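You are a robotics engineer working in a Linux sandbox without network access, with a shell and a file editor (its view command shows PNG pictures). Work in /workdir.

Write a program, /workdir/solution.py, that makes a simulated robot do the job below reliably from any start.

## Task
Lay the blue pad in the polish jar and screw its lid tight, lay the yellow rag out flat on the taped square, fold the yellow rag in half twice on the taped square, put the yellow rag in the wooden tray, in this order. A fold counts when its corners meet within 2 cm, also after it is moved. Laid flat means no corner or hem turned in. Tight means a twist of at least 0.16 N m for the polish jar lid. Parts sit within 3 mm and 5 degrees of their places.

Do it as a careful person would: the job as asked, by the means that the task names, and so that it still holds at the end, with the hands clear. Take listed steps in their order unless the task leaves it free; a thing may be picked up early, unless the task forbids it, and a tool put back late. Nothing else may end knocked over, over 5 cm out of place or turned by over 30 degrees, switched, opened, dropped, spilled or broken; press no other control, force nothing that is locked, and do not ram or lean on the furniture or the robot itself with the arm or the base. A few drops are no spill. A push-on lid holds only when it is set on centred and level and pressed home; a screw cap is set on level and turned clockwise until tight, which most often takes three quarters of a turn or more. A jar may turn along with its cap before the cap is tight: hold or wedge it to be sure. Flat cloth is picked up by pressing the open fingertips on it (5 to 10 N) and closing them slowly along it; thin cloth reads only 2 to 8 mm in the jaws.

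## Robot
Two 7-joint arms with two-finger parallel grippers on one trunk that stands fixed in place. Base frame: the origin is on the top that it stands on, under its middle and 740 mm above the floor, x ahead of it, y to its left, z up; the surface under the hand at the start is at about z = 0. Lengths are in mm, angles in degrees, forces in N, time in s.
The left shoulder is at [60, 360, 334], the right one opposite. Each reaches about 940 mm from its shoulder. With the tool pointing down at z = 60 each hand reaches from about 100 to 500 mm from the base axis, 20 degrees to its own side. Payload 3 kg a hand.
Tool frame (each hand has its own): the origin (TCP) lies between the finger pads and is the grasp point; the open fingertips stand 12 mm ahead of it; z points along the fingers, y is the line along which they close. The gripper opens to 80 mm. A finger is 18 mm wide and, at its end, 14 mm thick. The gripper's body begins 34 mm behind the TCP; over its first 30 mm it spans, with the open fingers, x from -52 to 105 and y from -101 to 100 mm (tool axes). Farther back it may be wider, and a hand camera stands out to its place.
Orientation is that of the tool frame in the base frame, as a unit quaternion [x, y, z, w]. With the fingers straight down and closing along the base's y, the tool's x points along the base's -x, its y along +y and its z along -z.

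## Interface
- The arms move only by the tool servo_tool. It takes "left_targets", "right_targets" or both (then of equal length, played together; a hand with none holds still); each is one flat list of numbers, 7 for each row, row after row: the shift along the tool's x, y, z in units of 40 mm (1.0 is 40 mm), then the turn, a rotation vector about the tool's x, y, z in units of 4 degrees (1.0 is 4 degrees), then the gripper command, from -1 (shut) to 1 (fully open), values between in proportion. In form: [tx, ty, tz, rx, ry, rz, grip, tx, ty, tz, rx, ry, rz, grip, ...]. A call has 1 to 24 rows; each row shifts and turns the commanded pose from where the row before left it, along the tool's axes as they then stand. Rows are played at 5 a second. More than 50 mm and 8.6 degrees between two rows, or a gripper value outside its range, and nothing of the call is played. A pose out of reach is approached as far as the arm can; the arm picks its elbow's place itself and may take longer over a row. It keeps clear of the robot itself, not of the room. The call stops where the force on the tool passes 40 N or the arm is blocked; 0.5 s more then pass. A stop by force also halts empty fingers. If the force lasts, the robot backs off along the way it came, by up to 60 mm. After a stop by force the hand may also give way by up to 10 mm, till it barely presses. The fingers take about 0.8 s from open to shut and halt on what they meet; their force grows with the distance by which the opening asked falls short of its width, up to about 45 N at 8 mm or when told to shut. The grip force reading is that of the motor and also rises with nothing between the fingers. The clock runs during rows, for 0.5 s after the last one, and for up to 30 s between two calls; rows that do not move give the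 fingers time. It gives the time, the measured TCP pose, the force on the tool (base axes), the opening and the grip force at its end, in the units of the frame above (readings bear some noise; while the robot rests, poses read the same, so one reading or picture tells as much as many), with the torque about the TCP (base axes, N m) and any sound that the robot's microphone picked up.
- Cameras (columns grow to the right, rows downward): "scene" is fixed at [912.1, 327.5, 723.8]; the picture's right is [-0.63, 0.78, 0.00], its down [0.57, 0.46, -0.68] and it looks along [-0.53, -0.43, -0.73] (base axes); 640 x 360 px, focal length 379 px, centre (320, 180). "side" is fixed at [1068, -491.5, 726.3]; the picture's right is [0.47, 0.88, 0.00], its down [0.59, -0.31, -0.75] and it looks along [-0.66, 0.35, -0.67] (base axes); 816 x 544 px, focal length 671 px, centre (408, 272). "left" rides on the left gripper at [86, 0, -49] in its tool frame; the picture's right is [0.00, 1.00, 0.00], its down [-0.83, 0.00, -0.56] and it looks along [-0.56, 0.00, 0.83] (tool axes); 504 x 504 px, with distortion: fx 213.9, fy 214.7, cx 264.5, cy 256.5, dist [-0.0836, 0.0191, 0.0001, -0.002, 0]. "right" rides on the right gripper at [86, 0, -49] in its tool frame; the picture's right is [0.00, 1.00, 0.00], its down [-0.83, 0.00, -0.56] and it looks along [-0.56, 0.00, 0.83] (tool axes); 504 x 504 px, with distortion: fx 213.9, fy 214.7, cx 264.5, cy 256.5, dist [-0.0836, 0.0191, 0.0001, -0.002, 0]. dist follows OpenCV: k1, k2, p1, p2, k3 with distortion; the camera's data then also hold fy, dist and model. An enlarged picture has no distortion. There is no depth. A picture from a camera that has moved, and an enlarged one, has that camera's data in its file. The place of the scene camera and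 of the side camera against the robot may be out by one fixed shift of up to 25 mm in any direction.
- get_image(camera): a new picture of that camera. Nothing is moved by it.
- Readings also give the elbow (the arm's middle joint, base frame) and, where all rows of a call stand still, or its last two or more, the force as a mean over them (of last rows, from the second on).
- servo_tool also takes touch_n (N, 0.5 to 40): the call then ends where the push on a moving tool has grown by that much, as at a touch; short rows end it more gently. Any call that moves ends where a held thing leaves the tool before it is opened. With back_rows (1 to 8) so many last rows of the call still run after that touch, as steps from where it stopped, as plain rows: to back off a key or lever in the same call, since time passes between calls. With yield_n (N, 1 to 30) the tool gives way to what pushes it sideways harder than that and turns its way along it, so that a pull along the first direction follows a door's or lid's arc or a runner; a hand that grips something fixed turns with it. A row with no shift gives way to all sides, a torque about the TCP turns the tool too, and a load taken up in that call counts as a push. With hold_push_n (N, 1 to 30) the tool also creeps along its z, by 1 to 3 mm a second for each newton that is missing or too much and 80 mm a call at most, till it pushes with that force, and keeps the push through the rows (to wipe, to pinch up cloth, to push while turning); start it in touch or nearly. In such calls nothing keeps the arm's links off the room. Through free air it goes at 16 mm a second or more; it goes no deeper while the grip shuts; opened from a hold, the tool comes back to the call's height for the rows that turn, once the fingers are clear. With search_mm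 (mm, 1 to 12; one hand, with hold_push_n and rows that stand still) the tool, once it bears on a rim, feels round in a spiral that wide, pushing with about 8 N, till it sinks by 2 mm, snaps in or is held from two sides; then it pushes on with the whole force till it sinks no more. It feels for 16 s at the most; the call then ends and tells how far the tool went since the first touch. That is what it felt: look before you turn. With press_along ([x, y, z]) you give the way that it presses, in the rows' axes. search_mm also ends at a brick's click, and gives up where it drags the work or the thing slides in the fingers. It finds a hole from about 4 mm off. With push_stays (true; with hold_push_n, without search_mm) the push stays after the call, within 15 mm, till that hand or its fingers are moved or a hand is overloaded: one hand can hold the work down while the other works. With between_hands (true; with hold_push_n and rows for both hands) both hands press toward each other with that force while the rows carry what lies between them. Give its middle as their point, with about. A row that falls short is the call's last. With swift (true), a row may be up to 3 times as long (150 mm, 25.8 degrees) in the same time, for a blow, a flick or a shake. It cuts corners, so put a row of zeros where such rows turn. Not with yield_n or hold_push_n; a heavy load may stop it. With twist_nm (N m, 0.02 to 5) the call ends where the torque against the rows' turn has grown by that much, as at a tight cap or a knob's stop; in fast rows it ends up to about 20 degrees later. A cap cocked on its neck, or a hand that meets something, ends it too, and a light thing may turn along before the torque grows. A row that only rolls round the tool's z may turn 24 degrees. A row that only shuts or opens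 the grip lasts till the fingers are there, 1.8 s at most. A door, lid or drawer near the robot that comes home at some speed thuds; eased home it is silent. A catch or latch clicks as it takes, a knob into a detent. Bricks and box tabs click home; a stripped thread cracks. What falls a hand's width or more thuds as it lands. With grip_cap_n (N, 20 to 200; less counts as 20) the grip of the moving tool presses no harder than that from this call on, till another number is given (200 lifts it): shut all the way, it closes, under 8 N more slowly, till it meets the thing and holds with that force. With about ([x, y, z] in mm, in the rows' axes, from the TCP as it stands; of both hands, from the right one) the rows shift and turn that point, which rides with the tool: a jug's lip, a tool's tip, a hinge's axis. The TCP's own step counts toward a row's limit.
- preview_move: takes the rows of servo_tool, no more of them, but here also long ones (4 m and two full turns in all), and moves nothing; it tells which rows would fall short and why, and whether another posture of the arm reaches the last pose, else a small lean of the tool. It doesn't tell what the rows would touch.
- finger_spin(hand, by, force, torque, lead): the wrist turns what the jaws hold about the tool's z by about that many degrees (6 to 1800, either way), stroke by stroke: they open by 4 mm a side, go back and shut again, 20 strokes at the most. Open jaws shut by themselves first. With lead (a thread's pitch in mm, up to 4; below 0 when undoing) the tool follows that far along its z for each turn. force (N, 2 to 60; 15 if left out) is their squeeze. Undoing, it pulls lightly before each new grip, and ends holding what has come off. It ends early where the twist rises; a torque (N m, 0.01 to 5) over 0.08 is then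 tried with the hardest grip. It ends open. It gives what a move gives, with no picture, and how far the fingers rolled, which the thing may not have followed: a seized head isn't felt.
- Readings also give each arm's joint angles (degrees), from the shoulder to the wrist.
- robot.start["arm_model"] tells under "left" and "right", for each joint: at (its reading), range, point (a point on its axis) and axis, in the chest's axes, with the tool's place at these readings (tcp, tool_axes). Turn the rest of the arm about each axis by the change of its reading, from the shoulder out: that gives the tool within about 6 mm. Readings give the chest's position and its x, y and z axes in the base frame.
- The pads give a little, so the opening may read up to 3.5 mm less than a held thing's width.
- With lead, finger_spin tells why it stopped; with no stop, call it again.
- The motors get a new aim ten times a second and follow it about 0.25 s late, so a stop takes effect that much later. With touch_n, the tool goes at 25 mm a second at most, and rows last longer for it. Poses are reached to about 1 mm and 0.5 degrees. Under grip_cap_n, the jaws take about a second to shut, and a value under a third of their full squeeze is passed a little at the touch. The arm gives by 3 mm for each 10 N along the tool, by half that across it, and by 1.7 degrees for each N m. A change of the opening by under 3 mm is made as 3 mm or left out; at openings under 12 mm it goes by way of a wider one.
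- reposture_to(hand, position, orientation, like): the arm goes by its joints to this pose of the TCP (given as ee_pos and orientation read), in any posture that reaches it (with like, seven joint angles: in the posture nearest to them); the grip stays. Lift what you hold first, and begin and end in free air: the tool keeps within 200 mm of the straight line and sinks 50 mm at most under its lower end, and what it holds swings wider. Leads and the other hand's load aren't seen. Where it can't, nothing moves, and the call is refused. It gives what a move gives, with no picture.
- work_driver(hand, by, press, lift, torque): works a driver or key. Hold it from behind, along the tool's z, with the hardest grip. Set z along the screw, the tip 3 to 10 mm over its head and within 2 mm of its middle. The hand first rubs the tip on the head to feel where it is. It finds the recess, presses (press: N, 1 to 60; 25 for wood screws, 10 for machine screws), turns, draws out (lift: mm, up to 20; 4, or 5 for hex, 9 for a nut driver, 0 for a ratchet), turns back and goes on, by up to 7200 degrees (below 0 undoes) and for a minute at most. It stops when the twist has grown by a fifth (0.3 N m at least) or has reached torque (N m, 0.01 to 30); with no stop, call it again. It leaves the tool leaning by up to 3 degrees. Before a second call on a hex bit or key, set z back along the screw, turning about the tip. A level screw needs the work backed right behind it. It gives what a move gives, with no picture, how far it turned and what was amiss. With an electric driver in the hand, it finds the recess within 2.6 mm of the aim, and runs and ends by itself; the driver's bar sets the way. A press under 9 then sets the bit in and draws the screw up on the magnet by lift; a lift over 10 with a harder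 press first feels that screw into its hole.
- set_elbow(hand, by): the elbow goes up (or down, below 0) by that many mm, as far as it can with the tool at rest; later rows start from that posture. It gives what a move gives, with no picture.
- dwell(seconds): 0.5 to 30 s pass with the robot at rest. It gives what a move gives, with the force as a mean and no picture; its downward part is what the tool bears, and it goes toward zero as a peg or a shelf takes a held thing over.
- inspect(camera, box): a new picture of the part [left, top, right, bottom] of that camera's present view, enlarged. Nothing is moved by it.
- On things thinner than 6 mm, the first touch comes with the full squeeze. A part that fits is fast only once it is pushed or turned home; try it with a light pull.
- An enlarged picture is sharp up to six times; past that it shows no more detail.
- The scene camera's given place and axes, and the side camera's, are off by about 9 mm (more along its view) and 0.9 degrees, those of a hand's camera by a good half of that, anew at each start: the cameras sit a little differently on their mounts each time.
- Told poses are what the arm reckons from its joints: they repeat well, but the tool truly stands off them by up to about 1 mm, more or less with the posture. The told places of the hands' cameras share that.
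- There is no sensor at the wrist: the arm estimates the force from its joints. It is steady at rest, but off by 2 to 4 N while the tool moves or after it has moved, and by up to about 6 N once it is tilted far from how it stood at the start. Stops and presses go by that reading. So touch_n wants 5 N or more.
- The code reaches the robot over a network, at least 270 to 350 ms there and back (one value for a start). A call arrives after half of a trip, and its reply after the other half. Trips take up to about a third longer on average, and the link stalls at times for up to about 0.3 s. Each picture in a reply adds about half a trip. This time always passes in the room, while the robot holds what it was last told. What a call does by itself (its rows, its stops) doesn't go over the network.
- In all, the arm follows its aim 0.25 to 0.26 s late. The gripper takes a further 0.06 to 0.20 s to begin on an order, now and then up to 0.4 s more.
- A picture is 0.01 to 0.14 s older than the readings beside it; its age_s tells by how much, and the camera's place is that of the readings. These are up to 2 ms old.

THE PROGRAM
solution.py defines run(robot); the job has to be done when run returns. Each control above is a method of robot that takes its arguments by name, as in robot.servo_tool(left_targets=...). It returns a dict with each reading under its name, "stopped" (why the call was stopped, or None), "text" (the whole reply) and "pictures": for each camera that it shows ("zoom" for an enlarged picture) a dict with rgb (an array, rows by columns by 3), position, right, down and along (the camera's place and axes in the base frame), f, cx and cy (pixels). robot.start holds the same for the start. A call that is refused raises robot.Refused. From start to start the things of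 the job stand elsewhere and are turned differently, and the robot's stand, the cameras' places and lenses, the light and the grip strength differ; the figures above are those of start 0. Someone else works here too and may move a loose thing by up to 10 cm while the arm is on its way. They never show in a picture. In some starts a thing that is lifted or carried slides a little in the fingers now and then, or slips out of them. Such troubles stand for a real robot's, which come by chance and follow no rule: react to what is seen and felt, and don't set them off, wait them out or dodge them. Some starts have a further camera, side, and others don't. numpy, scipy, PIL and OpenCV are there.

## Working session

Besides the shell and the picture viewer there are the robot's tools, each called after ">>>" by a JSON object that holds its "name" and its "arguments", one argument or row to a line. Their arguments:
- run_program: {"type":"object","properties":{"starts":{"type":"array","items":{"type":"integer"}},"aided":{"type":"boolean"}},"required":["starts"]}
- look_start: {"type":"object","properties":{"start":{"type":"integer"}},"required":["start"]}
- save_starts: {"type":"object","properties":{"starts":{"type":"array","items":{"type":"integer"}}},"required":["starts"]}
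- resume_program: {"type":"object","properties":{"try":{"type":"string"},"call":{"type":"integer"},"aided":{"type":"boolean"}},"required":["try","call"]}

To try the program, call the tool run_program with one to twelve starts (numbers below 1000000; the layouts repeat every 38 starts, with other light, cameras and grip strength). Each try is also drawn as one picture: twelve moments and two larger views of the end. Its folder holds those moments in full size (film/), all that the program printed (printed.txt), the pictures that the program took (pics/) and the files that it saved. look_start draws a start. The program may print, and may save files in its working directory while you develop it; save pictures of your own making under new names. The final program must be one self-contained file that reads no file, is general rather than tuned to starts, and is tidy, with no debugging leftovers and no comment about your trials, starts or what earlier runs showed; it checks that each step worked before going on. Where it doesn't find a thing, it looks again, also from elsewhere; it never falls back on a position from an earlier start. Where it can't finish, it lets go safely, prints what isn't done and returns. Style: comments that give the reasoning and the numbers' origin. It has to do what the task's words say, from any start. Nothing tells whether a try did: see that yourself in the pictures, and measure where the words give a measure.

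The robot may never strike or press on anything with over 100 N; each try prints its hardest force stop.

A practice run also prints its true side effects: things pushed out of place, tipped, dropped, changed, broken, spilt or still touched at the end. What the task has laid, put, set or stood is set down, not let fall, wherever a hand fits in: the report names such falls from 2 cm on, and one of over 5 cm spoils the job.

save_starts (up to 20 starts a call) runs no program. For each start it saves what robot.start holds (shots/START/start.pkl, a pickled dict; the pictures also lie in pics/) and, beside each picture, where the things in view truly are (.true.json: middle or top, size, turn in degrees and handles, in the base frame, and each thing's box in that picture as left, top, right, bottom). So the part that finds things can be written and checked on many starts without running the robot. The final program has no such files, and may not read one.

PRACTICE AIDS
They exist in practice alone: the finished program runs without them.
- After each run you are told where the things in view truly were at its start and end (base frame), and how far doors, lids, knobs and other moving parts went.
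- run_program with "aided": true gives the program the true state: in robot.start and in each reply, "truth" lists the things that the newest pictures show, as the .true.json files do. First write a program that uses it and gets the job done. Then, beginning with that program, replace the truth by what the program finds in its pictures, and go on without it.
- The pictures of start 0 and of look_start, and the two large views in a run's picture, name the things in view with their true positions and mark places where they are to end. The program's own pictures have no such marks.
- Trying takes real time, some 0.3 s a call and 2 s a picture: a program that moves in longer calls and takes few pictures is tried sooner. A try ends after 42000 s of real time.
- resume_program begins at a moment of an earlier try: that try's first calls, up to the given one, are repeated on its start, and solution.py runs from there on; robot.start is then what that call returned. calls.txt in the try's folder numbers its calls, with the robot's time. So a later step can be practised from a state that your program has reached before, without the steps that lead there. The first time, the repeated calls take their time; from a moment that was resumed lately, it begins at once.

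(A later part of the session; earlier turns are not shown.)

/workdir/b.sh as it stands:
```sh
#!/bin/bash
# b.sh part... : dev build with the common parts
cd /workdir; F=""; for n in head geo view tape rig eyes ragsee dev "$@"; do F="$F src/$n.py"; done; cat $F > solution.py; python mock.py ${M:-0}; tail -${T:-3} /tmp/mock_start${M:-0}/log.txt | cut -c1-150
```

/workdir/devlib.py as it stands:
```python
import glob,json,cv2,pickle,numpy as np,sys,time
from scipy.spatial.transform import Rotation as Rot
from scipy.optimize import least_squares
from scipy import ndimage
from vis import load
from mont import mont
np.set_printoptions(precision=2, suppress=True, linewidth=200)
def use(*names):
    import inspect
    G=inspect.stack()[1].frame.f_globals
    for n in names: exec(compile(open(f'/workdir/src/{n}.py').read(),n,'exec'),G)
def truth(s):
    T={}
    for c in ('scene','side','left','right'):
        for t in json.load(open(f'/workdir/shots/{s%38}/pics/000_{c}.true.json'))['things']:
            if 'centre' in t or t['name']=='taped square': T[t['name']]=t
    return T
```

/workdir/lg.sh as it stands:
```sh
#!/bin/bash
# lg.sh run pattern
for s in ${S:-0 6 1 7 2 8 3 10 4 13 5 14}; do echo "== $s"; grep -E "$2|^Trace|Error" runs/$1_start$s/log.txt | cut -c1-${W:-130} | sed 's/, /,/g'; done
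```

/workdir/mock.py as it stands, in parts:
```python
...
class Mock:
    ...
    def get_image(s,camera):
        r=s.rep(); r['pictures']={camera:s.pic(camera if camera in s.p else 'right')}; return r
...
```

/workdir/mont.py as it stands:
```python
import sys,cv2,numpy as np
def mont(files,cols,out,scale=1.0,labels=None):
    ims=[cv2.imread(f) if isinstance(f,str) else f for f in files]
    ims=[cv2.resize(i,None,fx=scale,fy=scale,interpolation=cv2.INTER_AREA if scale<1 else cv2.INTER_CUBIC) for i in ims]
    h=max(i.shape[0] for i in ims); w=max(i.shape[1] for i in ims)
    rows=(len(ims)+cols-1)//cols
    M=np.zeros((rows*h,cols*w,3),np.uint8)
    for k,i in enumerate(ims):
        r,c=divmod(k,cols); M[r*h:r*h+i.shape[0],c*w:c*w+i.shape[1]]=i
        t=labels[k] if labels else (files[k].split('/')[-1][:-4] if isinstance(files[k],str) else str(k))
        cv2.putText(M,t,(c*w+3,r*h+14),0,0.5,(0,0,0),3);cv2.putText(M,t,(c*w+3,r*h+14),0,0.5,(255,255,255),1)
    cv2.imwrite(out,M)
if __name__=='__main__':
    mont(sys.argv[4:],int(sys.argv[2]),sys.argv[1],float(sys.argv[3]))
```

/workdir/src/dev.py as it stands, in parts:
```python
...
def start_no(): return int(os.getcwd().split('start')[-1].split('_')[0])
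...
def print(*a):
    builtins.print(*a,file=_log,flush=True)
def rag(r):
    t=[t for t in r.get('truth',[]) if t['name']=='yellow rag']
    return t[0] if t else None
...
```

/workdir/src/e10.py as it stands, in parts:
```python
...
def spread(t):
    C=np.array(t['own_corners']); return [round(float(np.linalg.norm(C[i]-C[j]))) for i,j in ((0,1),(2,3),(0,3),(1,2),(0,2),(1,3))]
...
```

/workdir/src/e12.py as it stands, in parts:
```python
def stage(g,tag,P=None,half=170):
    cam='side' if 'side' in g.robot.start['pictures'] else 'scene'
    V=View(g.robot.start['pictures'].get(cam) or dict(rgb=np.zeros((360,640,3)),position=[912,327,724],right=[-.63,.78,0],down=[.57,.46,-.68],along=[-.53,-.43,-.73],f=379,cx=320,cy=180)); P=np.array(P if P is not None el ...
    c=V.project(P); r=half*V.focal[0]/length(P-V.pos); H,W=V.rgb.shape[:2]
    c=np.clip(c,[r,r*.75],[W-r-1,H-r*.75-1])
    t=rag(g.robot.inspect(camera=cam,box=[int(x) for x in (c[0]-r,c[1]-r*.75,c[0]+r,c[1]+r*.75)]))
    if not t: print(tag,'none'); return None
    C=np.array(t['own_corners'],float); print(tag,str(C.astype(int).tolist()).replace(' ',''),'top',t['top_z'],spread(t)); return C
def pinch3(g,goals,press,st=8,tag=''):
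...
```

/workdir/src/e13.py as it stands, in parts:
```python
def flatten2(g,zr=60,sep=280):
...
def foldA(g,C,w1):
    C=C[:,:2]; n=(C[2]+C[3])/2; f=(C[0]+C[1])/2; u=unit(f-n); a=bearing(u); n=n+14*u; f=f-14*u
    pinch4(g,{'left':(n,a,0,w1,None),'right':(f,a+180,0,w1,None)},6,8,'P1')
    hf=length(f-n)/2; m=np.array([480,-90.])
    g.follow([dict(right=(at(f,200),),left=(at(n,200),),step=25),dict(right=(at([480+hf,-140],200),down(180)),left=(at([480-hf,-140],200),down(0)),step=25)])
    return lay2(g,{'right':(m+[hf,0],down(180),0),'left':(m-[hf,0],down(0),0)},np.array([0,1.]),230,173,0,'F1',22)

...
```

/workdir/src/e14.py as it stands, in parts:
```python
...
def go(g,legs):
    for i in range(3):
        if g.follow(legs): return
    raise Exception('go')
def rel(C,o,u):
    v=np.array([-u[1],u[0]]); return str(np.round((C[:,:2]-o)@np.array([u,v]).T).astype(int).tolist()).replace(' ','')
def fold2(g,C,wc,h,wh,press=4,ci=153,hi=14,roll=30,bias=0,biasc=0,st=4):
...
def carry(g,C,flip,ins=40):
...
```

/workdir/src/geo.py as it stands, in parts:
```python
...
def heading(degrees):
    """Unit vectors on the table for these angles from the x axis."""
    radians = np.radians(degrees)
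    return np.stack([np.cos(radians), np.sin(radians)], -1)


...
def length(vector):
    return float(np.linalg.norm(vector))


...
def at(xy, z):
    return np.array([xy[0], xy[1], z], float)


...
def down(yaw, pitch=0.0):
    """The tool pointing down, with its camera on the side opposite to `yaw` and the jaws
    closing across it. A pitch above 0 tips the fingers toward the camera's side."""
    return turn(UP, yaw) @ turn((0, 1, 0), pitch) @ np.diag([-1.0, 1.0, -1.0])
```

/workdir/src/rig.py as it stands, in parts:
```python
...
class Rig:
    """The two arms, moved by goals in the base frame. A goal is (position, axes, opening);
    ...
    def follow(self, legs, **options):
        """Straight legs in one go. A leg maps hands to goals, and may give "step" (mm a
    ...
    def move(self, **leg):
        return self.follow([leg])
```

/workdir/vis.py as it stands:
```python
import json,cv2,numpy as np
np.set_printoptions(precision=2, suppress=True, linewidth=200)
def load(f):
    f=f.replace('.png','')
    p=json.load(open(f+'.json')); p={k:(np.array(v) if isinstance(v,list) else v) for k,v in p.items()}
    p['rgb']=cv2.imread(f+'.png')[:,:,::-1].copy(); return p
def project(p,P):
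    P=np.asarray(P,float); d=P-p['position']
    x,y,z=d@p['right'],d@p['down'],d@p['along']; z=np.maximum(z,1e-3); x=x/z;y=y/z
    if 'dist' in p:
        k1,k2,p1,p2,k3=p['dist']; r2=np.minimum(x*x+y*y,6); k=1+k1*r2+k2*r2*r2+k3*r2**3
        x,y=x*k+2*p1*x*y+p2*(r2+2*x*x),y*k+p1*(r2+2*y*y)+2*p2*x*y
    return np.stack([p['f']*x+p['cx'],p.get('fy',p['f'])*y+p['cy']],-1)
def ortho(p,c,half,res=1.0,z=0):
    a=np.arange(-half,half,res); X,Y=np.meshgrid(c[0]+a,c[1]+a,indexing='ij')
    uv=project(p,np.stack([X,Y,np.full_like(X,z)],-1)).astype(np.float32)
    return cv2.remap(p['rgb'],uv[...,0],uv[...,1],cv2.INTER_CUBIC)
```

```bash
cd /workdir && S="0 1 2 3 4 5 6 7 8 10 13 14" ./lg.sh 027 "VAR|F1 free|F2 |P[HC3] held|TRAY|cut"
```

```text
== 0
VAR h 15 wh 42 flip 0
F1 free [[673,-239,2],[667,-233,1],[295,-235,1],[296,-241,4]] top 13.0 [9,7,377,372,378,371]
   PC held l w7.4
   PH held r w2.4
F2 hang [[449,-194,25],[484,-124,1],[425,-142,1],[412,-196,27]] top 209.0 [82,61,37,62,62,105]
F2 laid [[450,-189,1],[441,-112,1],[382,-113,11],[409,-190,1]] top 39.0 [78,82,41,60,102,84]
F2 free [[450,-189,1],[441,-112,1],[382,-113,11],[408,-190,1]] top 35.0 [78,82,42,60,102,85]
== 1
VAR h 15 wh 62 flip 0
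F1 free [[672,-240,2],[666,-234,1],[294,-237,1],[296,-241,6]] top 12.0 [9,7,376,372,378,370]
   PC held l w6.8
   PH held r w14.0
F2 hang [[467,-180,20],[488,-55,1],[418,-148,1],[416,-200,38]] top 211.0 [128,64,58,116,62,166]
F2 laid [[407,-181,1],[444,-39,1],[359,-131,1],[413,-200,3]] top 45.0 [147,88,20,125,69,164]
F2 free [[407,-181,1],[444,-39,1],[358,-131,1],[413,-200,4]] top 39.0 [147,88,20,126,70,164]
== 2
VAR h 15 wh 80 flip 0
F1 free [[673,-241,3],[666,-235,1],[294,-235,1],[296,-241,1]] top 14.0 [9,6,377,372,379,370]
   PC held l w4.3
    cut 94 stopped in row 16 (right hand): the held thing left the tool; the commanded pose is now the measured one
   PH held r w6.6
F2 hang [[458,-191,26],[441,-191,27],[440,-194,24],[432,-194,32]] top 209.0 [17,11,27,4,18,11]
F2 laid [[427,-194,1],[418,-193,1],[415,-200,2],[423,-200,8]] top 49.0 [9,10,10,8,13,11]
F2 free [[427,-194,1],[418,-193,1],[415,-200,2],[422,-201,7]] top 30.0 [9,9,10,8,13,11]
   P3 held r w5.9
TRAY [[-83,-85],[-159,44],[-171,35],[-62,-108]] [7.0,1.0,1.0,7.0] 61.0 [150,180,31,15,149,180]
== 3
VAR h 32 wh 42 flip 0
F1 free [[673,-240,2],[667,-232,1],[295,-237,1],[297,-241,8]] top 13.0 [10,8,376,372,378,370]
   PC held l w7.5
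   PH held r w5.1
F2 hang [[452,-189,26],[491,-103,1],[443,-146,1],[434,-202,47]] top 211.0 [98,73,31,64,51,123]
F2 laid [[444,-191,1],[457,-96,1],[376,-117,1],[448,-200,8]] top 43.0 [96,110,12,84,100,105]
F2 free [[444,-191,1],[457,-96,1],[376,-117,1],[447,-200,6]] top 43.0 [96,109,11,84,100,105]
== 4
VAR h 32 wh 62 flip 0
    cut 14 stopped in row 6 (left hand): the held thing left the tool; the commanded pose is now the measured one
F1 free [[672,-241,3],[665,-235,1],[291,-234,1],[295,-240,3]] top 15.0 [9,7,377,374,381,370]
   PC held l w4.1
    cut 93 stopped in row 12 (right hand): the held thing left the tool; the commanded pose is now the measured one
   PH held r w5.4
F2 hang [[442,-196,39],[431,-193,41],[422,-186,17],[410,-193,42]] top 217.0 [12,29,32,27,31,21]
F2 laid [[435,-197,1],[431,-193,2],[398,-187,1],[418,-196,6]] top 48.0 [6,22,18,34,38,14]
F2 free [[436,-197,1],[430,-193,2],[398,-187,1],[418,-196,7]] top 26.0 [7,23,19,33,39,13]
   P3 held r w3.1
TRAY [[-98,-89],[-162,99],[-156,-21],[-100,-59]] [7.0,1.0,1.0,22.0] 58.0 [199,71,34,120,90,171]
== 5
VAR h 32 wh 80 flip 0
    cut 11 stopped in row 2 (right hand): the force on the tool passed its limit at 40 N (the readings are from after the
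F1 free [[672,-240,2],[666,-233,1],[293,-236,1],[294,-241,3]] top 15.0 [9,5,378,373,379,372]
   PC held l w9.5
    cut 106 stopped in row 17 (right hand): the held thing left the tool; the commanded pose is now the measured one
   PH held r w4.8
F2 hang [[463,-207,29],[449,-207,33],[443,-196,24],[430,-207,49]] top 212.0 [15,30,39,15,23,25]
F2 laid [[426,-216,1],[422,-210,3],[414,-205,4],[434,-211,8]] top 51.0 [7,21,12,9,17,13]
F2 free [[425,-216,1],[422,-209,3],[413,-204,4],[431,-210,9]] top 20.0 [8,20,12,10,17,11]
   P3 held r w4.2
TRAY [[-108,-74],[-97,-77],[-103,-73],[-81,-74]] [7.0,9.0,9.0,17.0] 35.0 [11,23,29,7,6,18]
== 6
VAR h 15 wh 42 flip 1
F1 free [[670,-239,3],[664,-234,1],[291,-235,1],[294,-241,5]] top 15.0 [8,8,376,373,379,370]
   PC held l w4.3
   PH held r w4.3
F2 hang [[448,-195,25],[483,-133,1],[420,-140,1],[424,-213,54]] top 209.0 [75,90,42,63,66,113]
F2 laid [[420,-197,1],[443,-124,1],[363,-105,1],[441,-211,4]] top 36.0 [77,132,25,82,108,87]
F2 free [[420,-197,1],[443,-124,1],[363,-105,1],[441,-211,4]] top 34.0 [77,132,25,82,108,87]
== 7
VAR h 15 wh 62 flip 1
F1 free [[673,-241,2],[666,-234,1],[294,-235,1],[296,-241,5]] top 12.0 [10,7,377,372,379,370]
   PC held l w4.8
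   PH held r w13.3
F2 hang [[466,-188,20],[435,-183,18],[434,-198,22],[422,-213,47]] top 206.0 [31,32,57,16,34,44]
F2 laid [[415,-188,1],[406,-185,1],[405,-200,1],[422,-208,7]] top 46.0 [9,20,22,15,16,29]
F2 free [[414,-188,1],[406,-185,1],[405,-199,1],[422,-208,7]] top 36.0 [9,20,22,14,14,29]
   P3 held r w2.2
TRAY [[-113,95],[-139,-85],[-143,-61],[-77,44]] [13.0,1.0,7.0,7.0] 68.0 [183,123,63,26,159,143]
== 8
VAR h 15 wh 80 flip 1
    cut 14 stopped in row 6 (left hand): the held thing left the tool; the commanded pose is now the measured one
F1 free [[672,-241,2],[665,-231,1],[294,-234,1],[295,-241,4]] top 13.0 [12,8,377,371,378,370]
   PC held l w5.6
   PH held r w7.8
F2 hang [[461,-195,26],[446,-189,28],[440,-196,25],[429,-203,47]] top 202.0 [16,26,39,10,21,29]
F2 laid [[421,-196,1],[416,-190,1],[413,-200,1],[435,-209,5]] top 46.0 [8,24,20,10,9,27]
F2 free [[420,-196,1],[416,-190,1],[412,-200,1],[434,-209,6]] top 37.0 [7,24,20,11,9,27]
   P3 held r w0.0
TRAY [[-283,-153],[-290,-159],[-278,-161],[-271,-139]] [1.0,1.0,1.0,5.0] 34.0 [9,23,19,11,9,27]
== 10
VAR h 32 wh 42 flip 1
    cut 23 stopped in row 6 (left hand): the held thing left the tool; the commanded pose is now the measured one
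F1 free [[673,-239,2],[667,-233,1],[294,-233,1],[296,-241,3]] top 16.0 [9,8,377,373,379,371]
   PC held l w7.4
   PH held r w6.5
F2 hang [[478,-167,8],[488,-127,1],[415,-128,1],[421,-211,51]] top 207.0 [42,97,84,73,74,119]
F2 laid [[429,-165,1],[435,-122,1],[382,-89,17],[429,-205,1]] top 42.0 [43,126,40,64,91,83]
F2 free [[429,-165,1],[435,-122,1],[382,-89,17],[423,-204,2]] top 38.0 [43,123,39,64,91,83]
== 13
VAR h 32 wh 62 flip 1
F1 free [[674,-239,2],[667,-231,1],[295,-237,1],[297,-242,5]] top 13.0 [11,7,377,372,379,370]
   PC held l w11.9
   PH held r w5.4
F2 hang [[455,-211,38],[436,-209,40],[437,-195,17],[420,-208,41]] top 217.0 [19,32,35,27,32,16]
F2 laid [[432,-216,1],[425,-204,3],[398,-192,1],[416,-205,7]] top 50.0 [14,23,20,30,42,10]
F2 free [[431,-215,1],[424,-204,3],[397,-191,1],[415,-204,8]] top 22.0 [13,23,21,30,42,10]
   P3 held r w4.9
TRAY [[-102,78],[-87,82],[-100,68],[-73,80]] [10.0,8.0,7.0,7.0] 33.0 [16,30,29,20,11,14]
== 14
VAR h 32 wh 80 flip 1
F1 free [[670,-239,3],[658,-232,1],[287,-231,1],[292,-243,1]] top 21.0 [14,13,378,371,383,366]
   PC held l w3.3
   PH held r w4.4
F2 hang [[464,-200,29],[438,-193,29],[437,-199,26],[416,-213,52]] top 216.0 [27,36,55,7,27,38]
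F2 laid [[424,-204,1],[415,-191,1],[409,-201,1],[430,-214,4]] top 57.0 [16,25,12,12,15,28]
F2 free [[425,-204,1],[415,-191,1],[410,-201,1],[429,-214,3]] top 32.0 [16,23,11,11,15,27]
   P3 held r w6.3
TRAY [[-103,72],[-99,67],[-101,56],[-79,66]] [8.0,7.0,7.0,7.0] 29.0 [6,25,25,11,15,20]
```

```bash
cd /workdir && S="2 4 5 7 8 13 14" ./lg.sh 027 "F2 free|P3|T hang"; python -c "
from devlib import *
ims=[];L=[]
for s in (2,5,8,14):
    z=sorted(glob.glob(f'runs/027_start{s}/pics/*_zoom.png')); r=sorted(glob.glob(f'runs/027_start{s}/pics/*_right.png'))
    for f in z[-3:]: ims.append(cv2.resize(cv2.imread(f),(480,360)));L.append(str(s))
    ims.append(cv2.resize(cv2.imread(r[-2])[120:390,80:440],(480,360)));L.append(str(s))
mont(ims,4,'/tmp/a.png',.9,L)
"
```

```text
== 2
F2 free [[427,-194,1],[418,-193,1],[415,-200,2],[422,-201,7]] top 30.0 [9,9,10,8,13,11]
   P3 down r z1.2 F7.9
   P3 held r w5.9
P3 [[420,-191,1],[412,-188,1],[408,-195,1],[415,-196,7]] top 30.0 [9,9,9,8,13,10]
T hang [[425,-370,39],[527,-247,1],[515,-227,1],[416,-341,44]] top 228.0 [164,157,31,23,173,152]
== 4
F2 free [[436,-197,1],[430,-193,2],[398,-187,1],[418,-196,7]] top 26.0 [7,23,19,33,39,13]
   P3 down r z1.1 F5.6
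   P3 held r w3.1
P3 [[433,-197,1],[428,-193,2],[396,-187,1],[415,-196,6]] top 36.0 [6,22,19,33,38,14]
T hang [[474,-374,45],[604,-269,1],[521,-260,1],[492,-341,47]] top 232.0 [173,98,38,83,131,141]
== 5
F2 free [[425,-216,1],[422,-209,3],[413,-204,4],[431,-210,9]] top 20.0 [8,20,12,10,17,11]
   P3 down r z1.2 F7.7
   P3 held r w4.2
P3 [[425,-214,1],[422,-207,3],[414,-202,4],[431,-208,8]] top 29.0 [8,18,11,9,17,10]
T hang [[426,-335,30],[417,-336,44],[415,-325,41],[411,-313,65]] top 239.0 [17,27,44,12,18,32]
== 7
F2 free [[414,-188,1],[406,-185,1],[405,-199,1],[422,-208,7]] top 36.0 [9,20,22,14,14,29]
   P3 down r z1.7 F5.7
   P3 held r w2.2
P3 [[416,-190,1],[407,-187,1],[407,-202,1],[426,-211,5]] top 45.0 [9,21,24,15,15,31]
T hang [[663,-347,29],[491,-265,1],[496,-312,1],[591,-393,64]] top 235.0 [193,140,92,47,173,174]
== 8
F2 free [[420,-196,1],[416,-190,1],[412,-200,1],[434,-209,6]] top 37.0 [7,24,20,11,9,27]
   P3 down r z1.8 F9.5
   P3 held r w0.0
P3 [[429,-197,1],[424,-190,1],[421,-201,1],[442,-210,5]] top 44.0 [9,23,19,11,9,27]
T hang [[428,-197,1],[423,-190,1],[420,-201,1],[441,-210,5]] top 34.0 [9,23,19,11,9,27]
== 13
F2 free [[431,-215,1],[424,-204,3],[397,-191,1],[415,-204,8]] top 22.0 [13,23,21,30,42,10]
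   P3 down r z1.0 F5.7
   P3 held r w4.9
P3 [[434,-216,1],[425,-204,2],[399,-191,1],[416,-204,7]] top 27.0 [15,22,22,29,43,10]
T hang [[579,-328,39],[590,-348,54],[586,-378,41],[593,-385,68]] top 236.0 [27,29,65,33,51,40]
== 14
F2 free [[425,-204,1],[415,-191,1],[410,-201,1],[429,-214,3]] top 32.0 [16,23,11,11,15,27]
   P3 down r z1.4 F4.4
   P3 held r w6.3
P3 [[424,-207,1],[414,-194,1],[409,-204,1],[429,-218,3]] top 33.0 [16,24,12,11,15,28]
T hang [[515,-307,41],[525,-323,45],[529,-335,42],[532,-336,62]] top 238.0 [19,20,40,13,31,23]
```

View /tmp/a.png

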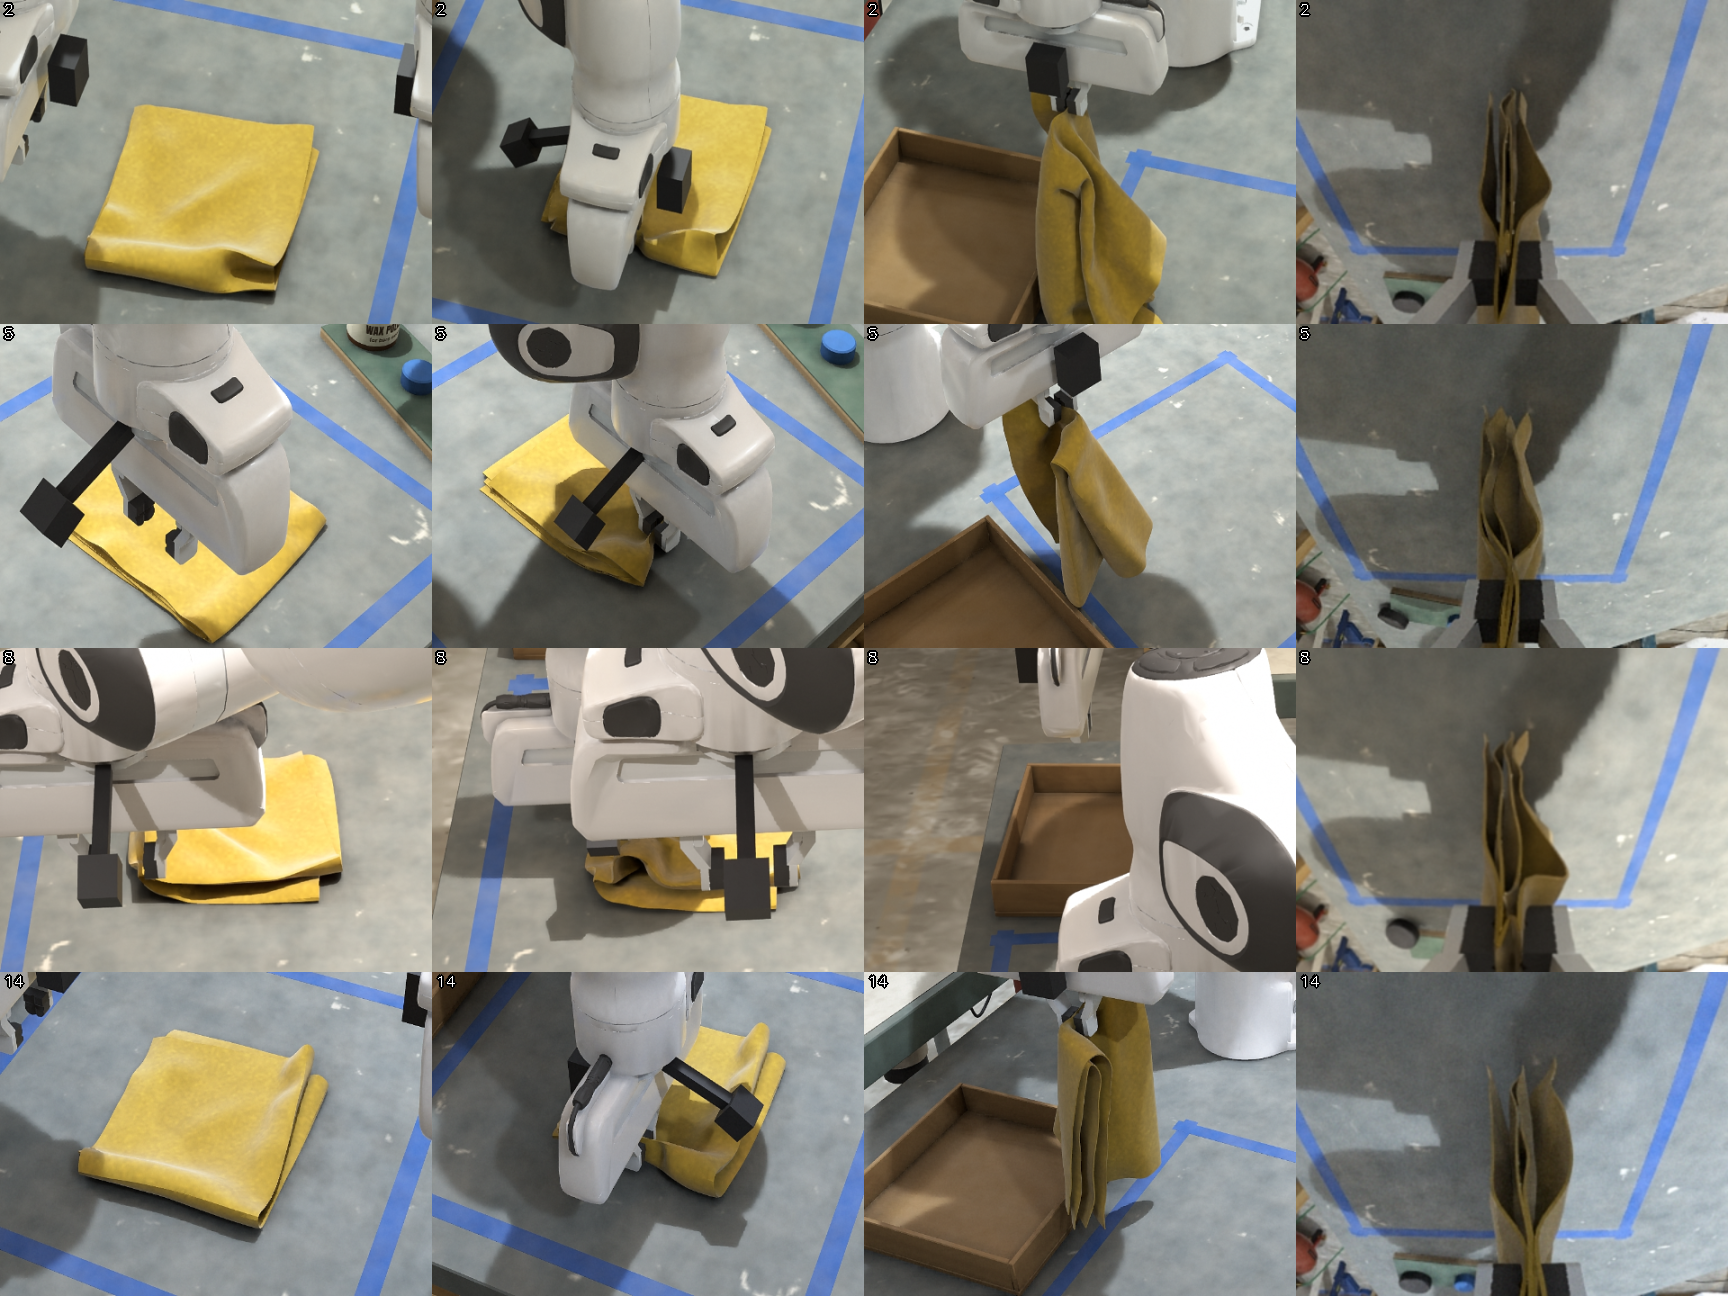

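```bash
cd /workdir && cat >> src/e14.py <<'E'
def carry2(g,C,w,ins=18,pitch=60):
    tray=[x for x in g.robot.start['truth'] if x['name']=='wooden tray'][0]; tc=np.array((tray.get('top') or tray['centre'])[:2]); ta=tray['yaw']+180
    p=np.array([C[:,0].mean()+180-ins,-112.])
    go(g,[dict(right=(at(p,100),down(180),w),left=(at([450,200],250),))]); g.robot.get_image(camera='right')
    P=pinch3(g,{'right':(p,180,0,w,None)},3,4,'P3'); C=stage(g,'P3',at(p-[60,0],20))
    way=heading(ta); L=188-ins; end=112+L-92
    Q=lambda d,z,r,**kw:dict(right=(at(tc+way*(d-112),z),down(ta-180,r)),**kw)
    assert g.follow([dict(right=(at(p-[25,0],80),down(180,pitch*.6)),step=15),dict(right=(at(p-[110,0],L+55),down(180,pitch)),step=25),Q(-45,L+55,pitch,step=30,rest=2)])
    stage(g,'T hang',at(tc-way*150,130),200)
    assert g.follow([Q(-45,L+22,pitch,step=20),Q(15,L+14,pitch,step=20),Q(end-25,75,pitch*.6,step=20),Q(end,26,0,step=12)])
    stage(g,'T laid',at(tc,20))
    g.follow([dict(right=(None,None,w+8),rest=2),dict(right=(g.aim['right'][0]+[0,0,50],),step=12)])
    g.move(right=(at(tc-[10,0],280),down(0,30),80)); t=rag(g.robot.get_image(camera='right'))
    print('TRAY',rel(np.array(t['own_corners']),tc,way),[c[2] for c in t['own_corners']],t['top_z'],spread(t))
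E
cat > src/m19.py <<'E'
def main(robot):
    g=Rig(robot); s=start_no()
    k=[0,1,2,3,4,5,6,7,8,10,13,14].index(s); h=(15,30)[k%2]; wh=(70,74)[k//2%2]; tv=k//4
    print('VAR h',h,'wh',wh,'tv',tv)
    C=foldA(g,flatten2(g),40)[:,:2]
    if max(length(C[0]-C[1]),length(C[2]-C[3]))>30: return
    C,_=fold2(g,C,76,h,wh,bias=1,biasc=-2)
    if np.ptp(C[:,:2],axis=0).max()<50 or 'mock' in os.getcwd():
        if tv==2: carry(g,C,0,61)
        else: carry2(g,C,(44,72)[tv])
E
./b.sh e10 e12 e13 e14 m19; M=8 ./b.sh e10 e12 e13 e14 m19
```

```text
mock ok 55 calls 112 s
T hang [[660,-200,1],[660,-195,1],[300,-195,1],[300,-200,1]] top 62.0 [5, 5, 360, 360, 360, 360]
T laid [[660,-200,1],[660,-195,1],[300,-195,1],[300,-200,1]] top 62.0 [5, 5, 360, 360, 360, 360]
TRAY [[-311,78],[-316,77],[-272,-280],[-267,-280]] [1, 1, 1, 1] 62.0 [5, 5, 360, 360, 360, 360]
mock ok 52 calls 108 s
P3 [[660,-200,1],[660,-195,1],[300,-195,1],[300,-200,1]] top 62.0 [5, 5, 360, 360, 360, 360]
T hang [[660,-200,1],[660,-195,1],[300,-195,1],[300,-200,1]] top 62.0 [5, 5, 360, 360, 360, 360]
TRAY [[-296,79],[-301,78],[-276,-281],[-271,-281]] [1, 1, 1, 1] 62.0 [5, 5, 360, 360, 360, 360]
```

>>> {"name": "run_program", "arguments": {
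  "starts": [0,1,2,3,4,5,6,7,8,10,13,14],
  "aided": true
}}

```text
start 0: the program ran to its end; ended at 111 s after 41 calls; force stops 0; side effects: none; picture: runs/028_start0/film.png
truly, at the start (base frame, mm): polish jar middle [467.0, 188.0, 38.0], turned 161.0 degrees; blue polish pad middle [542.0, 163.0, 20.0], turned 161.0 degrees; polish jar lid middle [649.0, 168.0, 16.0], turned 90.0 degrees; yellow rag middle [472.0, -135.0, 19.0], its own corners [[579.0, -167.0, 1.0], [546.0, -86.0, 1.0], [496.0, -42.0, 24.0], [334.0, -226.0, 2.0]], 29% lying open; taped square top [480.0, -140.0, 0.0], turned 90.0 degrees; wooden tray top [545.0, -499.0, 6.0], turned 83.0 degrees; polish board middle [542.0, 163.0, 6.0], turned 161.0 degrees; wooden tray middle [545.0, -499.0, 20.0], turned 83.0 degrees
truly, at the end (base frame, mm): polish jar middle [467.0, 188.0, 38.0], turned 161.0 degrees; blue polish pad middle [542.0, 163.0, 20.0], turned 161.0 degrees; polish jar lid middle [649.0, 168.0, 16.0], turned 90.0 degrees; yellow rag middle [502.0, -114.0, 11.0], its own corners [[437.0, -188.0, 1.0], [447.0, -151.0, 1.0], [416.0, -208.0, 1.0], [421.0, -208.0, 5.0]], 26% lying open; taped square top [480.0, -140.0, 0.0], turned 90.0 degrees; wooden tray top [545.0, -499.0, 6.0], turned 83.0 degrees; polish board middle [542.0, 163.0, 6.0], turned 161.0 degrees; wooden tray middle [545.0, -499.0, 20.0], turned 83.0 degrees

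start 1: the program ran to its end; ended at 151 s after 55 calls; force stops 0; side effects: none; picture: runs/028_start1/film.png
truly, at the start (base frame, mm): polish jar middle [427.0, 193.0, 38.0], turned 164.0 degrees; blue polish pad middle [635.0, 179.0, 15.0], turned 50.0 degrees; polish jar lid middle [605.0, 108.0, 15.0], turned 114.0 degrees; yellow rag middle [472.0, -135.0, 19.0], its own corners [[579.0, -167.0, 1.0], [546.0, -86.0, 1.0], [496.0, -42.0, 24.0], [334.0, -226.0, 2.0]], 29% lying open; taped square top [480.0, -140.0, 0.0], turned 90.0 degrees; wooden tray top [479.0, -508.0, 6.0], turned 102.0 degrees; polish board middle [504.0, 171.0, 6.0], turned 164.0 degrees; wooden tray middle [479.0, -508.0, 20.0], turned 102.0 degrees
truly, at the end (base frame, mm): polish jar middle [427.0, 193.0, 38.0], turned 164.0 degrees; blue polish pad middle [635.0, 179.0, 15.0], turned 50.0 degrees; polish jar lid middle [605.0, 108.0, 15.0], turned 114.0 degrees; yellow rag middle [474.0, -527.0, 18.0], its own corners [[415.0, -521.0, 7.0], [422.0, -495.0, 7.0], [418.0, -427.0, 7.0], [406.0, -467.0, 7.0]], 22% lying open; taped square top [480.0, -140.0, 0.0], turned 90.0 degrees; wooden tray top [479.0, -508.0, 6.0], turned 102.0 degrees; polish board middle [504.0, 171.0, 6.0], turned 164.0 degrees; wooden tray middle [479.0, -508.0, 20.0], turned 102.0 degrees

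start 2: the program ran to its end; ended at 143 s after 59 calls; force stops 1, the hardest at 40 N; side effects: none; picture: runs/028_start2/film.png
truly, at the start (base frame, mm): polish jar middle [461.0, 175.0, 38.0], turned 174.0 degrees; blue polish pad middle [541.0, 166.0, 20.0], turned 174.0 degrees; polish jar lid middle [622.0, 178.0, 19.0], turned -51.0 degrees; yellow rag middle [472.0, -135.0, 19.0], its own corners [[579.0, -167.0, 1.0], [546.0, -86.0, 1.0], [496.0, -42.0, 24.0], [334.0, -226.0, 2.0]], 29% lying open; taped square top [480.0, -140.0, 0.0], turned 90.0 degrees; wooden tray top [473.0, -491.0, 6.0], turned 90.0 degrees; polish board middle [541.0, 166.0, 6.0], turned 174.0 degrees; wooden tray middle [473.0, -491.0, 20.0], turned 90.0 degrees
truly, at the end (base frame, mm): polish jar middle [461.0, 175.0, 38.0], turned 174.0 degrees; blue polish pad middle [541.0, 166.0, 20.0], turned 174.0 degrees; polish jar lid middle [622.0, 178.0, 19.0], turned -51.0 degrees; yellow rag middle [489.0, -145.0, 10.0], its own corners [[427.0, -246.0, 1.0], [425.0, -237.0, 3.0], [419.0, -237.0, 2.0], [443.0, -238.0, 6.0]], 24% lying open; taped square top [480.0, -140.0, 0.0], turned 90.0 degrees; wooden tray top [473.0, -491.0, 6.0], turned 90.0 degrees; polish board middle [541.0, 166.0, 6.0], turned 174.0 degrees; wooden tray middle [473.0, -491.0, 20.0], turned 90.0 degrees

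start 3: the program ran to its end; ended at 154 s after 55 calls; force stops 0; side effects: none; picture: runs/028_start3/film.png
truly, at the start (base frame, mm): polish jar middle [451.0, 167.0, 38.0], turned 174.0 degrees; blue polish pad middle [530.0, 159.0, 20.0], turned 174.0 degrees; polish jar lid middle [632.0, 188.0, 16.0], turned -35.0 degrees; yellow rag middle [472.0, -135.0, 19.0], its own corners [[579.0, -167.0, 1.0], [546.0, -86.0, 1.0], [496.0, -42.0, 24.0], [334.0, -226.0, 2.0]], 29% lying open; taped square top [480.0, -140.0, 0.0], turned 90.0 degrees; wooden tray top [524.0, -503.0, 6.0], turned 92.0 degrees; polish board middle [530.0, 159.0, 6.0], turned 174.0 degrees; wooden tray middle [524.0, -503.0, 20.0], turned 92.0 degrees
truly, at the end (base frame, mm): polish jar middle [451.0, 167.0, 38.0], turned 174.0 degrees; blue polish pad middle [530.0, 159.0, 20.0], turned 174.0 degrees; polish jar lid middle [632.0, 188.0, 16.0], turned -35.0 degrees; yellow rag middle [523.0, -469.0, 23.0], its own corners [[496.0, -438.0, 7.0], [554.0, -349.0, 8.0], [560.0, -326.0, 1.0], [497.0, -430.0, 26.0]], 25% lying open; taped square top [480.0, -140.0, 0.0], turned 90.0 degrees; wooden tray top [524.0, -503.0, 6.0], turned 92.0 degrees; polish board middle [530.0, 159.0, 6.0], turned 174.0 degrees; wooden tray middle [524.0, -503.0, 20.0], turned 92.0 degrees

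start 4: the program ran to its end; ended at 158 s after 55 calls; force stops 0; side effects: none; picture: runs/028_start4/film.png
truly, at the start (base frame, mm): polish jar middle [424.0, 187.0, 38.0], turned 173.0 degrees; blue polish pad middle [504.0, 177.0, 20.0], turned 173.0 degrees; polish jar lid middle [605.0, 199.0, 17.0], turned -16.0 degrees; yellow rag middle [472.0, -135.0, 19.0], its own corners [[579.0, -167.0, 1.0], [546.0, -86.0, 1.0], [496.0, -42.0, 24.0], [334.0, -226.0, 2.0]], 29% lying open; taped square top [480.0, -140.0, 0.0], turned 90.0 degrees; wooden tray top [534.0, -507.0, 6.0], turned 85.0 degrees; polish board middle [504.0, 177.0, 6.0], turned 173.0 degrees; wooden tray middle [534.0, -507.0, 20.0], turned 85.0 degrees
truly, at the end (base frame, mm): polish jar middle [424.0, 187.0, 38.0], turned 173.0 degrees; blue polish pad middle [504.0, 177.0, 20.0], turned 173.0 degrees; polish jar lid middle [605.0, 199.0, 17.0], turned -16.0 degrees; yellow rag middle [543.0, -444.0, 27.0], its own corners [[542.0, -403.0, 7.0], [563.0, -317.0, 1.0], [555.0, -306.0, 1.0], [490.0, -407.0, 8.0]], 23% lying open; taped square top [480.0, -140.0, 0.0], turned 90.0 degrees; wooden tray top [534.0, -507.0, 6.0], turned 85.0 degrees; polish board middle [504.0, 177.0, 6.0], turned 173.0 degrees; wooden tray middle [534.0, -507.0, 20.0], turned 85.0 degrees

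start 5: the program ran to its end; ended at 165 s after 58 calls; force stops 1, the hardest at 40 N; side effects: none; picture: runs/028_start5/film.png
truly, at the start (base frame, mm): polish jar middle [460.0, 180.0, 38.0], turned 164.0 degrees; blue polish pad middle [537.0, 157.0, 20.0], turned 164.0 degrees; polish jar lid middle [650.0, 158.0, 15.0], turned -65.0 degrees; yellow rag middle [472.0, -135.0, 19.0], its own corners [[579.0, -167.0, 1.0], [546.0, -86.0, 1.0], [496.0, -42.0, 24.0], [334.0, -226.0, 2.0]], 29% lying open; taped square top [480.0, -140.0, 0.0], turned 90.0 degrees; wooden tray top [474.0, -490.0, 6.0], turned 93.0 degrees; polish board middle [537.0, 157.0, 6.0], turned 164.0 degrees; wooden tray middle [474.0, -490.0, 20.0], turned 93.0 degrees
truly, at the end (base frame, mm): polish jar middle [460.0, 180.0, 38.0], turned 164.0 degrees; blue polish pad middle [537.0, 157.0, 20.0], turned 164.0 degrees; polish jar lid middle [650.0, 158.0, 15.0], turned -65.0 degrees; yellow rag middle [466.0, -492.0, 13.0], its own corners [[361.0, -500.0, 7.0], [388.0, -406.0, 7.0], [401.0, -392.0, 11.0], [383.0, -412.0, 8.0]], 28% lying open; taped square top [480.0, -140.0, 0.0], turned 90.0 degrees; wooden tray top [474.0, -490.0, 6.0], turned 93.0 degrees; polish board middle [537.0, 157.0, 6.0], turned 164.0 degrees; wooden tray middle [474.0, -490.0, 20.0], turned 93.0 degrees

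start 6: the program ran to its end; ended at 163 s after 56 calls; force stops 0; side effects: none; picture: runs/028_start6/film.png
truly, at the start (base frame, mm): polish jar middle [465.0, 148.0, 38.0], turned -163.0 degrees; blue polish pad middle [541.0, 171.0, 20.0], turned -163.0 degrees; polish jar lid middle [646.0, 196.0, 19.0], turned 62.0 degrees; yellow rag middle [472.0, -135.0, 19.0], its own corners [[579.0, -167.0, 1.0], [546.0, -86.0, 1.0], [496.0, -42.0, 24.0], [334.0, -226.0, 2.0]], 29% lying open; taped square top [480.0, -140.0, 0.0], turned 90.0 degrees; wooden tray top [526.0, -499.0, 6.0], turned 98.0 degrees; polish board middle [541.0, 171.0, 6.0], turned -163.0 degrees; wooden tray middle [526.0, -499.0, 20.0], turned 98.0 degrees
truly, at the end (base frame, mm): polish jar middle [465.0, 148.0, 38.0], turned -163.0 degrees; blue polish pad middle [541.0, 171.0, 20.0], turned -163.0 degrees; polish jar lid middle [646.0, 196.0, 19.0], turned 62.0 degrees; yellow rag middle [526.0, -466.0, 24.0], its own corners [[537.0, -417.0, 7.0], [518.0, -346.0, 1.0], [547.0, -331.0, 1.0], [460.0, -454.0, 7.0]], 25% lying open; taped square top [480.0, -140.0, 0.0], turned 90.0 degrees; wooden tray top [526.0, -499.0, 6.0], turned 98.0 degrees; polish board middle [541.0, 171.0, 6.0], turned -163.0 degrees; wooden tray middle [526.0, -499.0, 20.0], turned 98.0 degrees

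start 7: the program ran to its end; ended at 162 s after 56 calls; force stops 0; side effects: none; picture: runs/028_start7/film.png
truly, at the start (base frame, mm): polish jar middle [433.0, 179.0, 38.0], turned 180.0 degrees; blue polish pad middle [513.0, 178.0, 20.0], turned 180.0 degrees; polish jar lid middle [633.0, 178.0, 18.0], turned -163.0 degrees; yellow rag middle [472.0, -135.0, 19.0], its own corners [[579.0, -167.0, 1.0], [546.0, -86.0, 1.0], [496.0, -42.0, 24.0], [334.0, -226.0, 2.0]], 29% lying open; taped square top [480.0, -140.0, 0.0], turned 90.0 degrees; wooden tray top [570.0, -493.0, 6.0], turned 87.0 degrees; polish board middle [513.0, 178.0, 6.0], turned 180.0 degrees; wooden tray middle [570.0, -493.0, 20.0], turned 87.0 degrees
truly, at the end (base frame, mm): polish jar middle [433.0, 179.0, 38.0], turned 180.0 degrees; blue polish pad middle [513.0, 178.0, 20.0], turned 180.0 degrees; polish jar lid middle [633.0, 178.0, 18.0], turned -163.0 degrees; yellow rag middle [579.0, -492.0, 17.0], its own corners [[478.0, -461.0, 7.0], [562.0, -379.0, 25.0], [543.0, -379.0, 29.0], [523.0, -408.0, 11.0]], 26% lying open; taped square top [480.0, -140.0, 0.0], turned 90.0 degrees; wooden tray top [570.0, -493.0, 6.0], turned 87.0 degrees; polish board middle [513.0, 178.0, 6.0], turned 180.0 degrees; wooden tray middle [570.0, -493.0, 20.0], turned 87.0 degrees

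start 8: the program ran to its end; ended at 111 s after 41 calls; force stops 0; side effects: none; picture: runs/028_start8/film.png
truly, at the start (base frame, mm): polish jar middle [427.0, 191.0, 38.0], turned 173.0 degrees; blue polish pad middle [506.0, 181.0, 20.0], turned 173.0 degrees; polish jar lid middle [618.0, 124.0, 14.0], turned 142.0 degrees; yellow rag middle [472.0, -135.0, 19.0], its own corners [[579.0, -167.0, 1.0], [546.0, -86.0, 1.0], [496.0, -42.0, 24.0], [334.0, -226.0, 2.0]], 29% lying open; taped square top [480.0, -140.0, 0.0], turned 90.0 degrees; wooden tray top [561.0, -490.0, 6.0], turned 86.0 degrees; polish board middle [506.0, 181.0, 6.0], turned 173.0 degrees; wooden tray middle [561.0, -490.0, 20.0], turned 86.0 degrees
truly, at the end (base frame, mm): polish jar middle [427.0, 191.0, 38.0], turned 173.0 degrees; blue polish pad middle [506.0, 181.0, 20.0], turned 173.0 degrees; polish jar lid middle [618.0, 124.0, 14.0], turned 142.0 degrees; yellow rag middle [495.0, -118.0, 5.0], its own corners [[427.0, -218.0, 1.0], [424.0, -208.0, 2.0], [381.0, -160.0, 1.0], [411.0, -194.0, 7.0]], 28% lying open; taped square top [480.0, -140.0, 0.0], turned 90.0 degrees; wooden tray top [561.0, -490.0, 6.0], turned 86.0 degrees; polish board middle [506.0, 181.0, 6.0], turned 173.0 degrees; wooden tray middle [561.0, -490.0, 20.0], turned 86.0 degrees

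start 10: the program ran to its end; ended at 142 s after 52 calls; force stops 0; side effects: none; picture: runs/028_start10/film.png
truly, at the start (base frame, mm): polish jar middle [503.0, 168.0, 38.0], turned -175.0 degrees; blue polish pad middle [583.0, 175.0, 20.0], turned -175.0 degrees; polish jar lid middle [662.0, 182.0, 19.0], turned -175.0 degrees; yellow rag middle [472.0, -135.0, 19.0], its own corners [[579.0, -167.0, 1.0], [546.0, -86.0, 1.0], [496.0, -42.0, 24.0], [334.0, -226.0, 2.0]], 29% lying open; taped square top [480.0, -140.0, 0.0], turned 90.0 degrees; wooden tray top [567.0, -492.0, 6.0], turned 91.0 degrees; polish board middle [583.0, 175.0, 6.0], turned -175.0 degrees; wooden tray middle [567.0, -492.0, 20.0], turned 91.0 degrees
truly, at the end (base frame, mm): polish jar middle [503.0, 168.0, 38.0], turned -175.0 degrees; blue polish pad middle [583.0, 175.0, 20.0], turned -175.0 degrees; polish jar lid middle [662.0, 182.0, 19.0], turned -175.0 degrees; yellow rag middle [567.0, -479.0, 11.0], its own corners [[478.0, -386.0, 7.0], [474.0, -401.0, 9.0], [497.0, -387.0, 11.0], [491.0, -411.0, 14.0]], 27% lying open; taped square top [480.0, -140.0, 0.0], turned 90.0 degrees; wooden tray top [567.0, -492.0, 6.0], turned 91.0 degrees; wooden tray middle [567.0, -492.0, 20.0], turned 91.0 degrees; polish board middle [583.0, 175.0, 6.0], turned -175.0 degrees

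start 13: the program ran to its end; ended at 139 s after 53 calls; force stops 0; side effects: none; picture: runs/028_start13/film.png
truly, at the start (base frame, mm): polish jar middle [629.0, 94.0, 33.0], turned 82.0 degrees; blue polish pad middle [534.0, 183.0, 20.0], turned 163.0 degrees; polish jar lid middle [662.0, 181.0, 14.0], turned -101.0 degrees; yellow rag middle [472.0, -135.0, 19.0], its own corners [[579.0, -167.0, 1.0], [546.0, -86.0, 1.0], [496.0, -42.0, 24.0], [334.0, -226.0, 2.0]], 29% lying open; taped square top [480.0, -140.0, 0.0], turned 90.0 degrees; wooden tray top [498.0, -505.0, 6.0], turned 80.0 degrees; polish board middle [534.0, 183.0, 6.0], turned 163.0 degrees; wooden tray middle [498.0, -505.0, 20.0], turned 80.0 degrees
truly, at the end (base frame, mm): polish jar middle [629.0, 94.0, 33.0], turned 82.0 degrees; blue polish pad middle [534.0, 183.0, 20.0], turned 163.0 degrees; polish jar lid middle [662.0, 181.0, 14.0], turned -101.0 degrees; yellow rag middle [497.0, -483.0, 13.0], its own corners [[428.0, -378.0, 21.0], [430.0, -379.0, 23.0], [464.0, -384.0, 42.0], [442.0, -407.0, 16.0]], 26% lying open; taped square top [480.0, -140.0, 0.0], turned 90.0 degrees; wooden tray top [498.0, -505.0, 6.0], turned 80.0 degrees; polish board middle [534.0, 183.0, 6.0], turned 163.0 degrees; wooden tray middle [498.0, -505.0, 20.0], turned 80.0 degrees

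start 14: the program ran to its end; ended at 141 s after 55 calls; force stops 1, the hardest at 40 N; side effects: none; picture: runs/028_start14/film.png
truly, at the start (base frame, mm): polish jar middle [446.0, 176.0, 38.0], turned 172.0 degrees; blue polish pad middle [526.0, 166.0, 20.0], turned 172.0 degrees; polish jar lid middle [610.0, 171.0, 19.0], turned 82.0 degrees; yellow rag middle [472.0, -135.0, 19.0], its own corners [[579.0, -167.0, 1.0], [546.0, -86.0, 1.0], [496.0, -42.0, 24.0], [334.0, -226.0, 2.0]], 29% lying open; taped square top [480.0, -140.0, 0.0], turned 90.0 degrees; wooden tray top [477.0, -493.0, 6.0], turned 93.0 degrees; polish board middle [526.0, 166.0, 6.0], turned 172.0 degrees; wooden tray middle [477.0, -493.0, 20.0], turned 93.0 degrees
truly, at the end (base frame, mm): polish jar middle [446.0, 176.0, 38.0], turned 172.0 degrees; blue polish pad middle [526.0, 166.0, 20.0], turned 172.0 degrees; polish jar lid middle [610.0, 171.0, 19.0], turned 82.0 degrees; yellow rag middle [481.0, -510.0, 11.0], its own corners [[395.0, -431.0, 7.0], [395.0, -436.0, 9.0], [402.0, -413.0, 7.0], [398.0, -437.0, 14.0]], 26% lying open; taped square top [480.0, -140.0, 0.0], turned 90.0 degrees; wooden tray top [477.0, -493.0, 6.0], turned 93.0 degrees; polish board middle [526.0, 166.0, 6.0], turned 172.0 degrees; wooden tray middle [477.0, -493.0, 20.0], turned 93.0 degrees
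```

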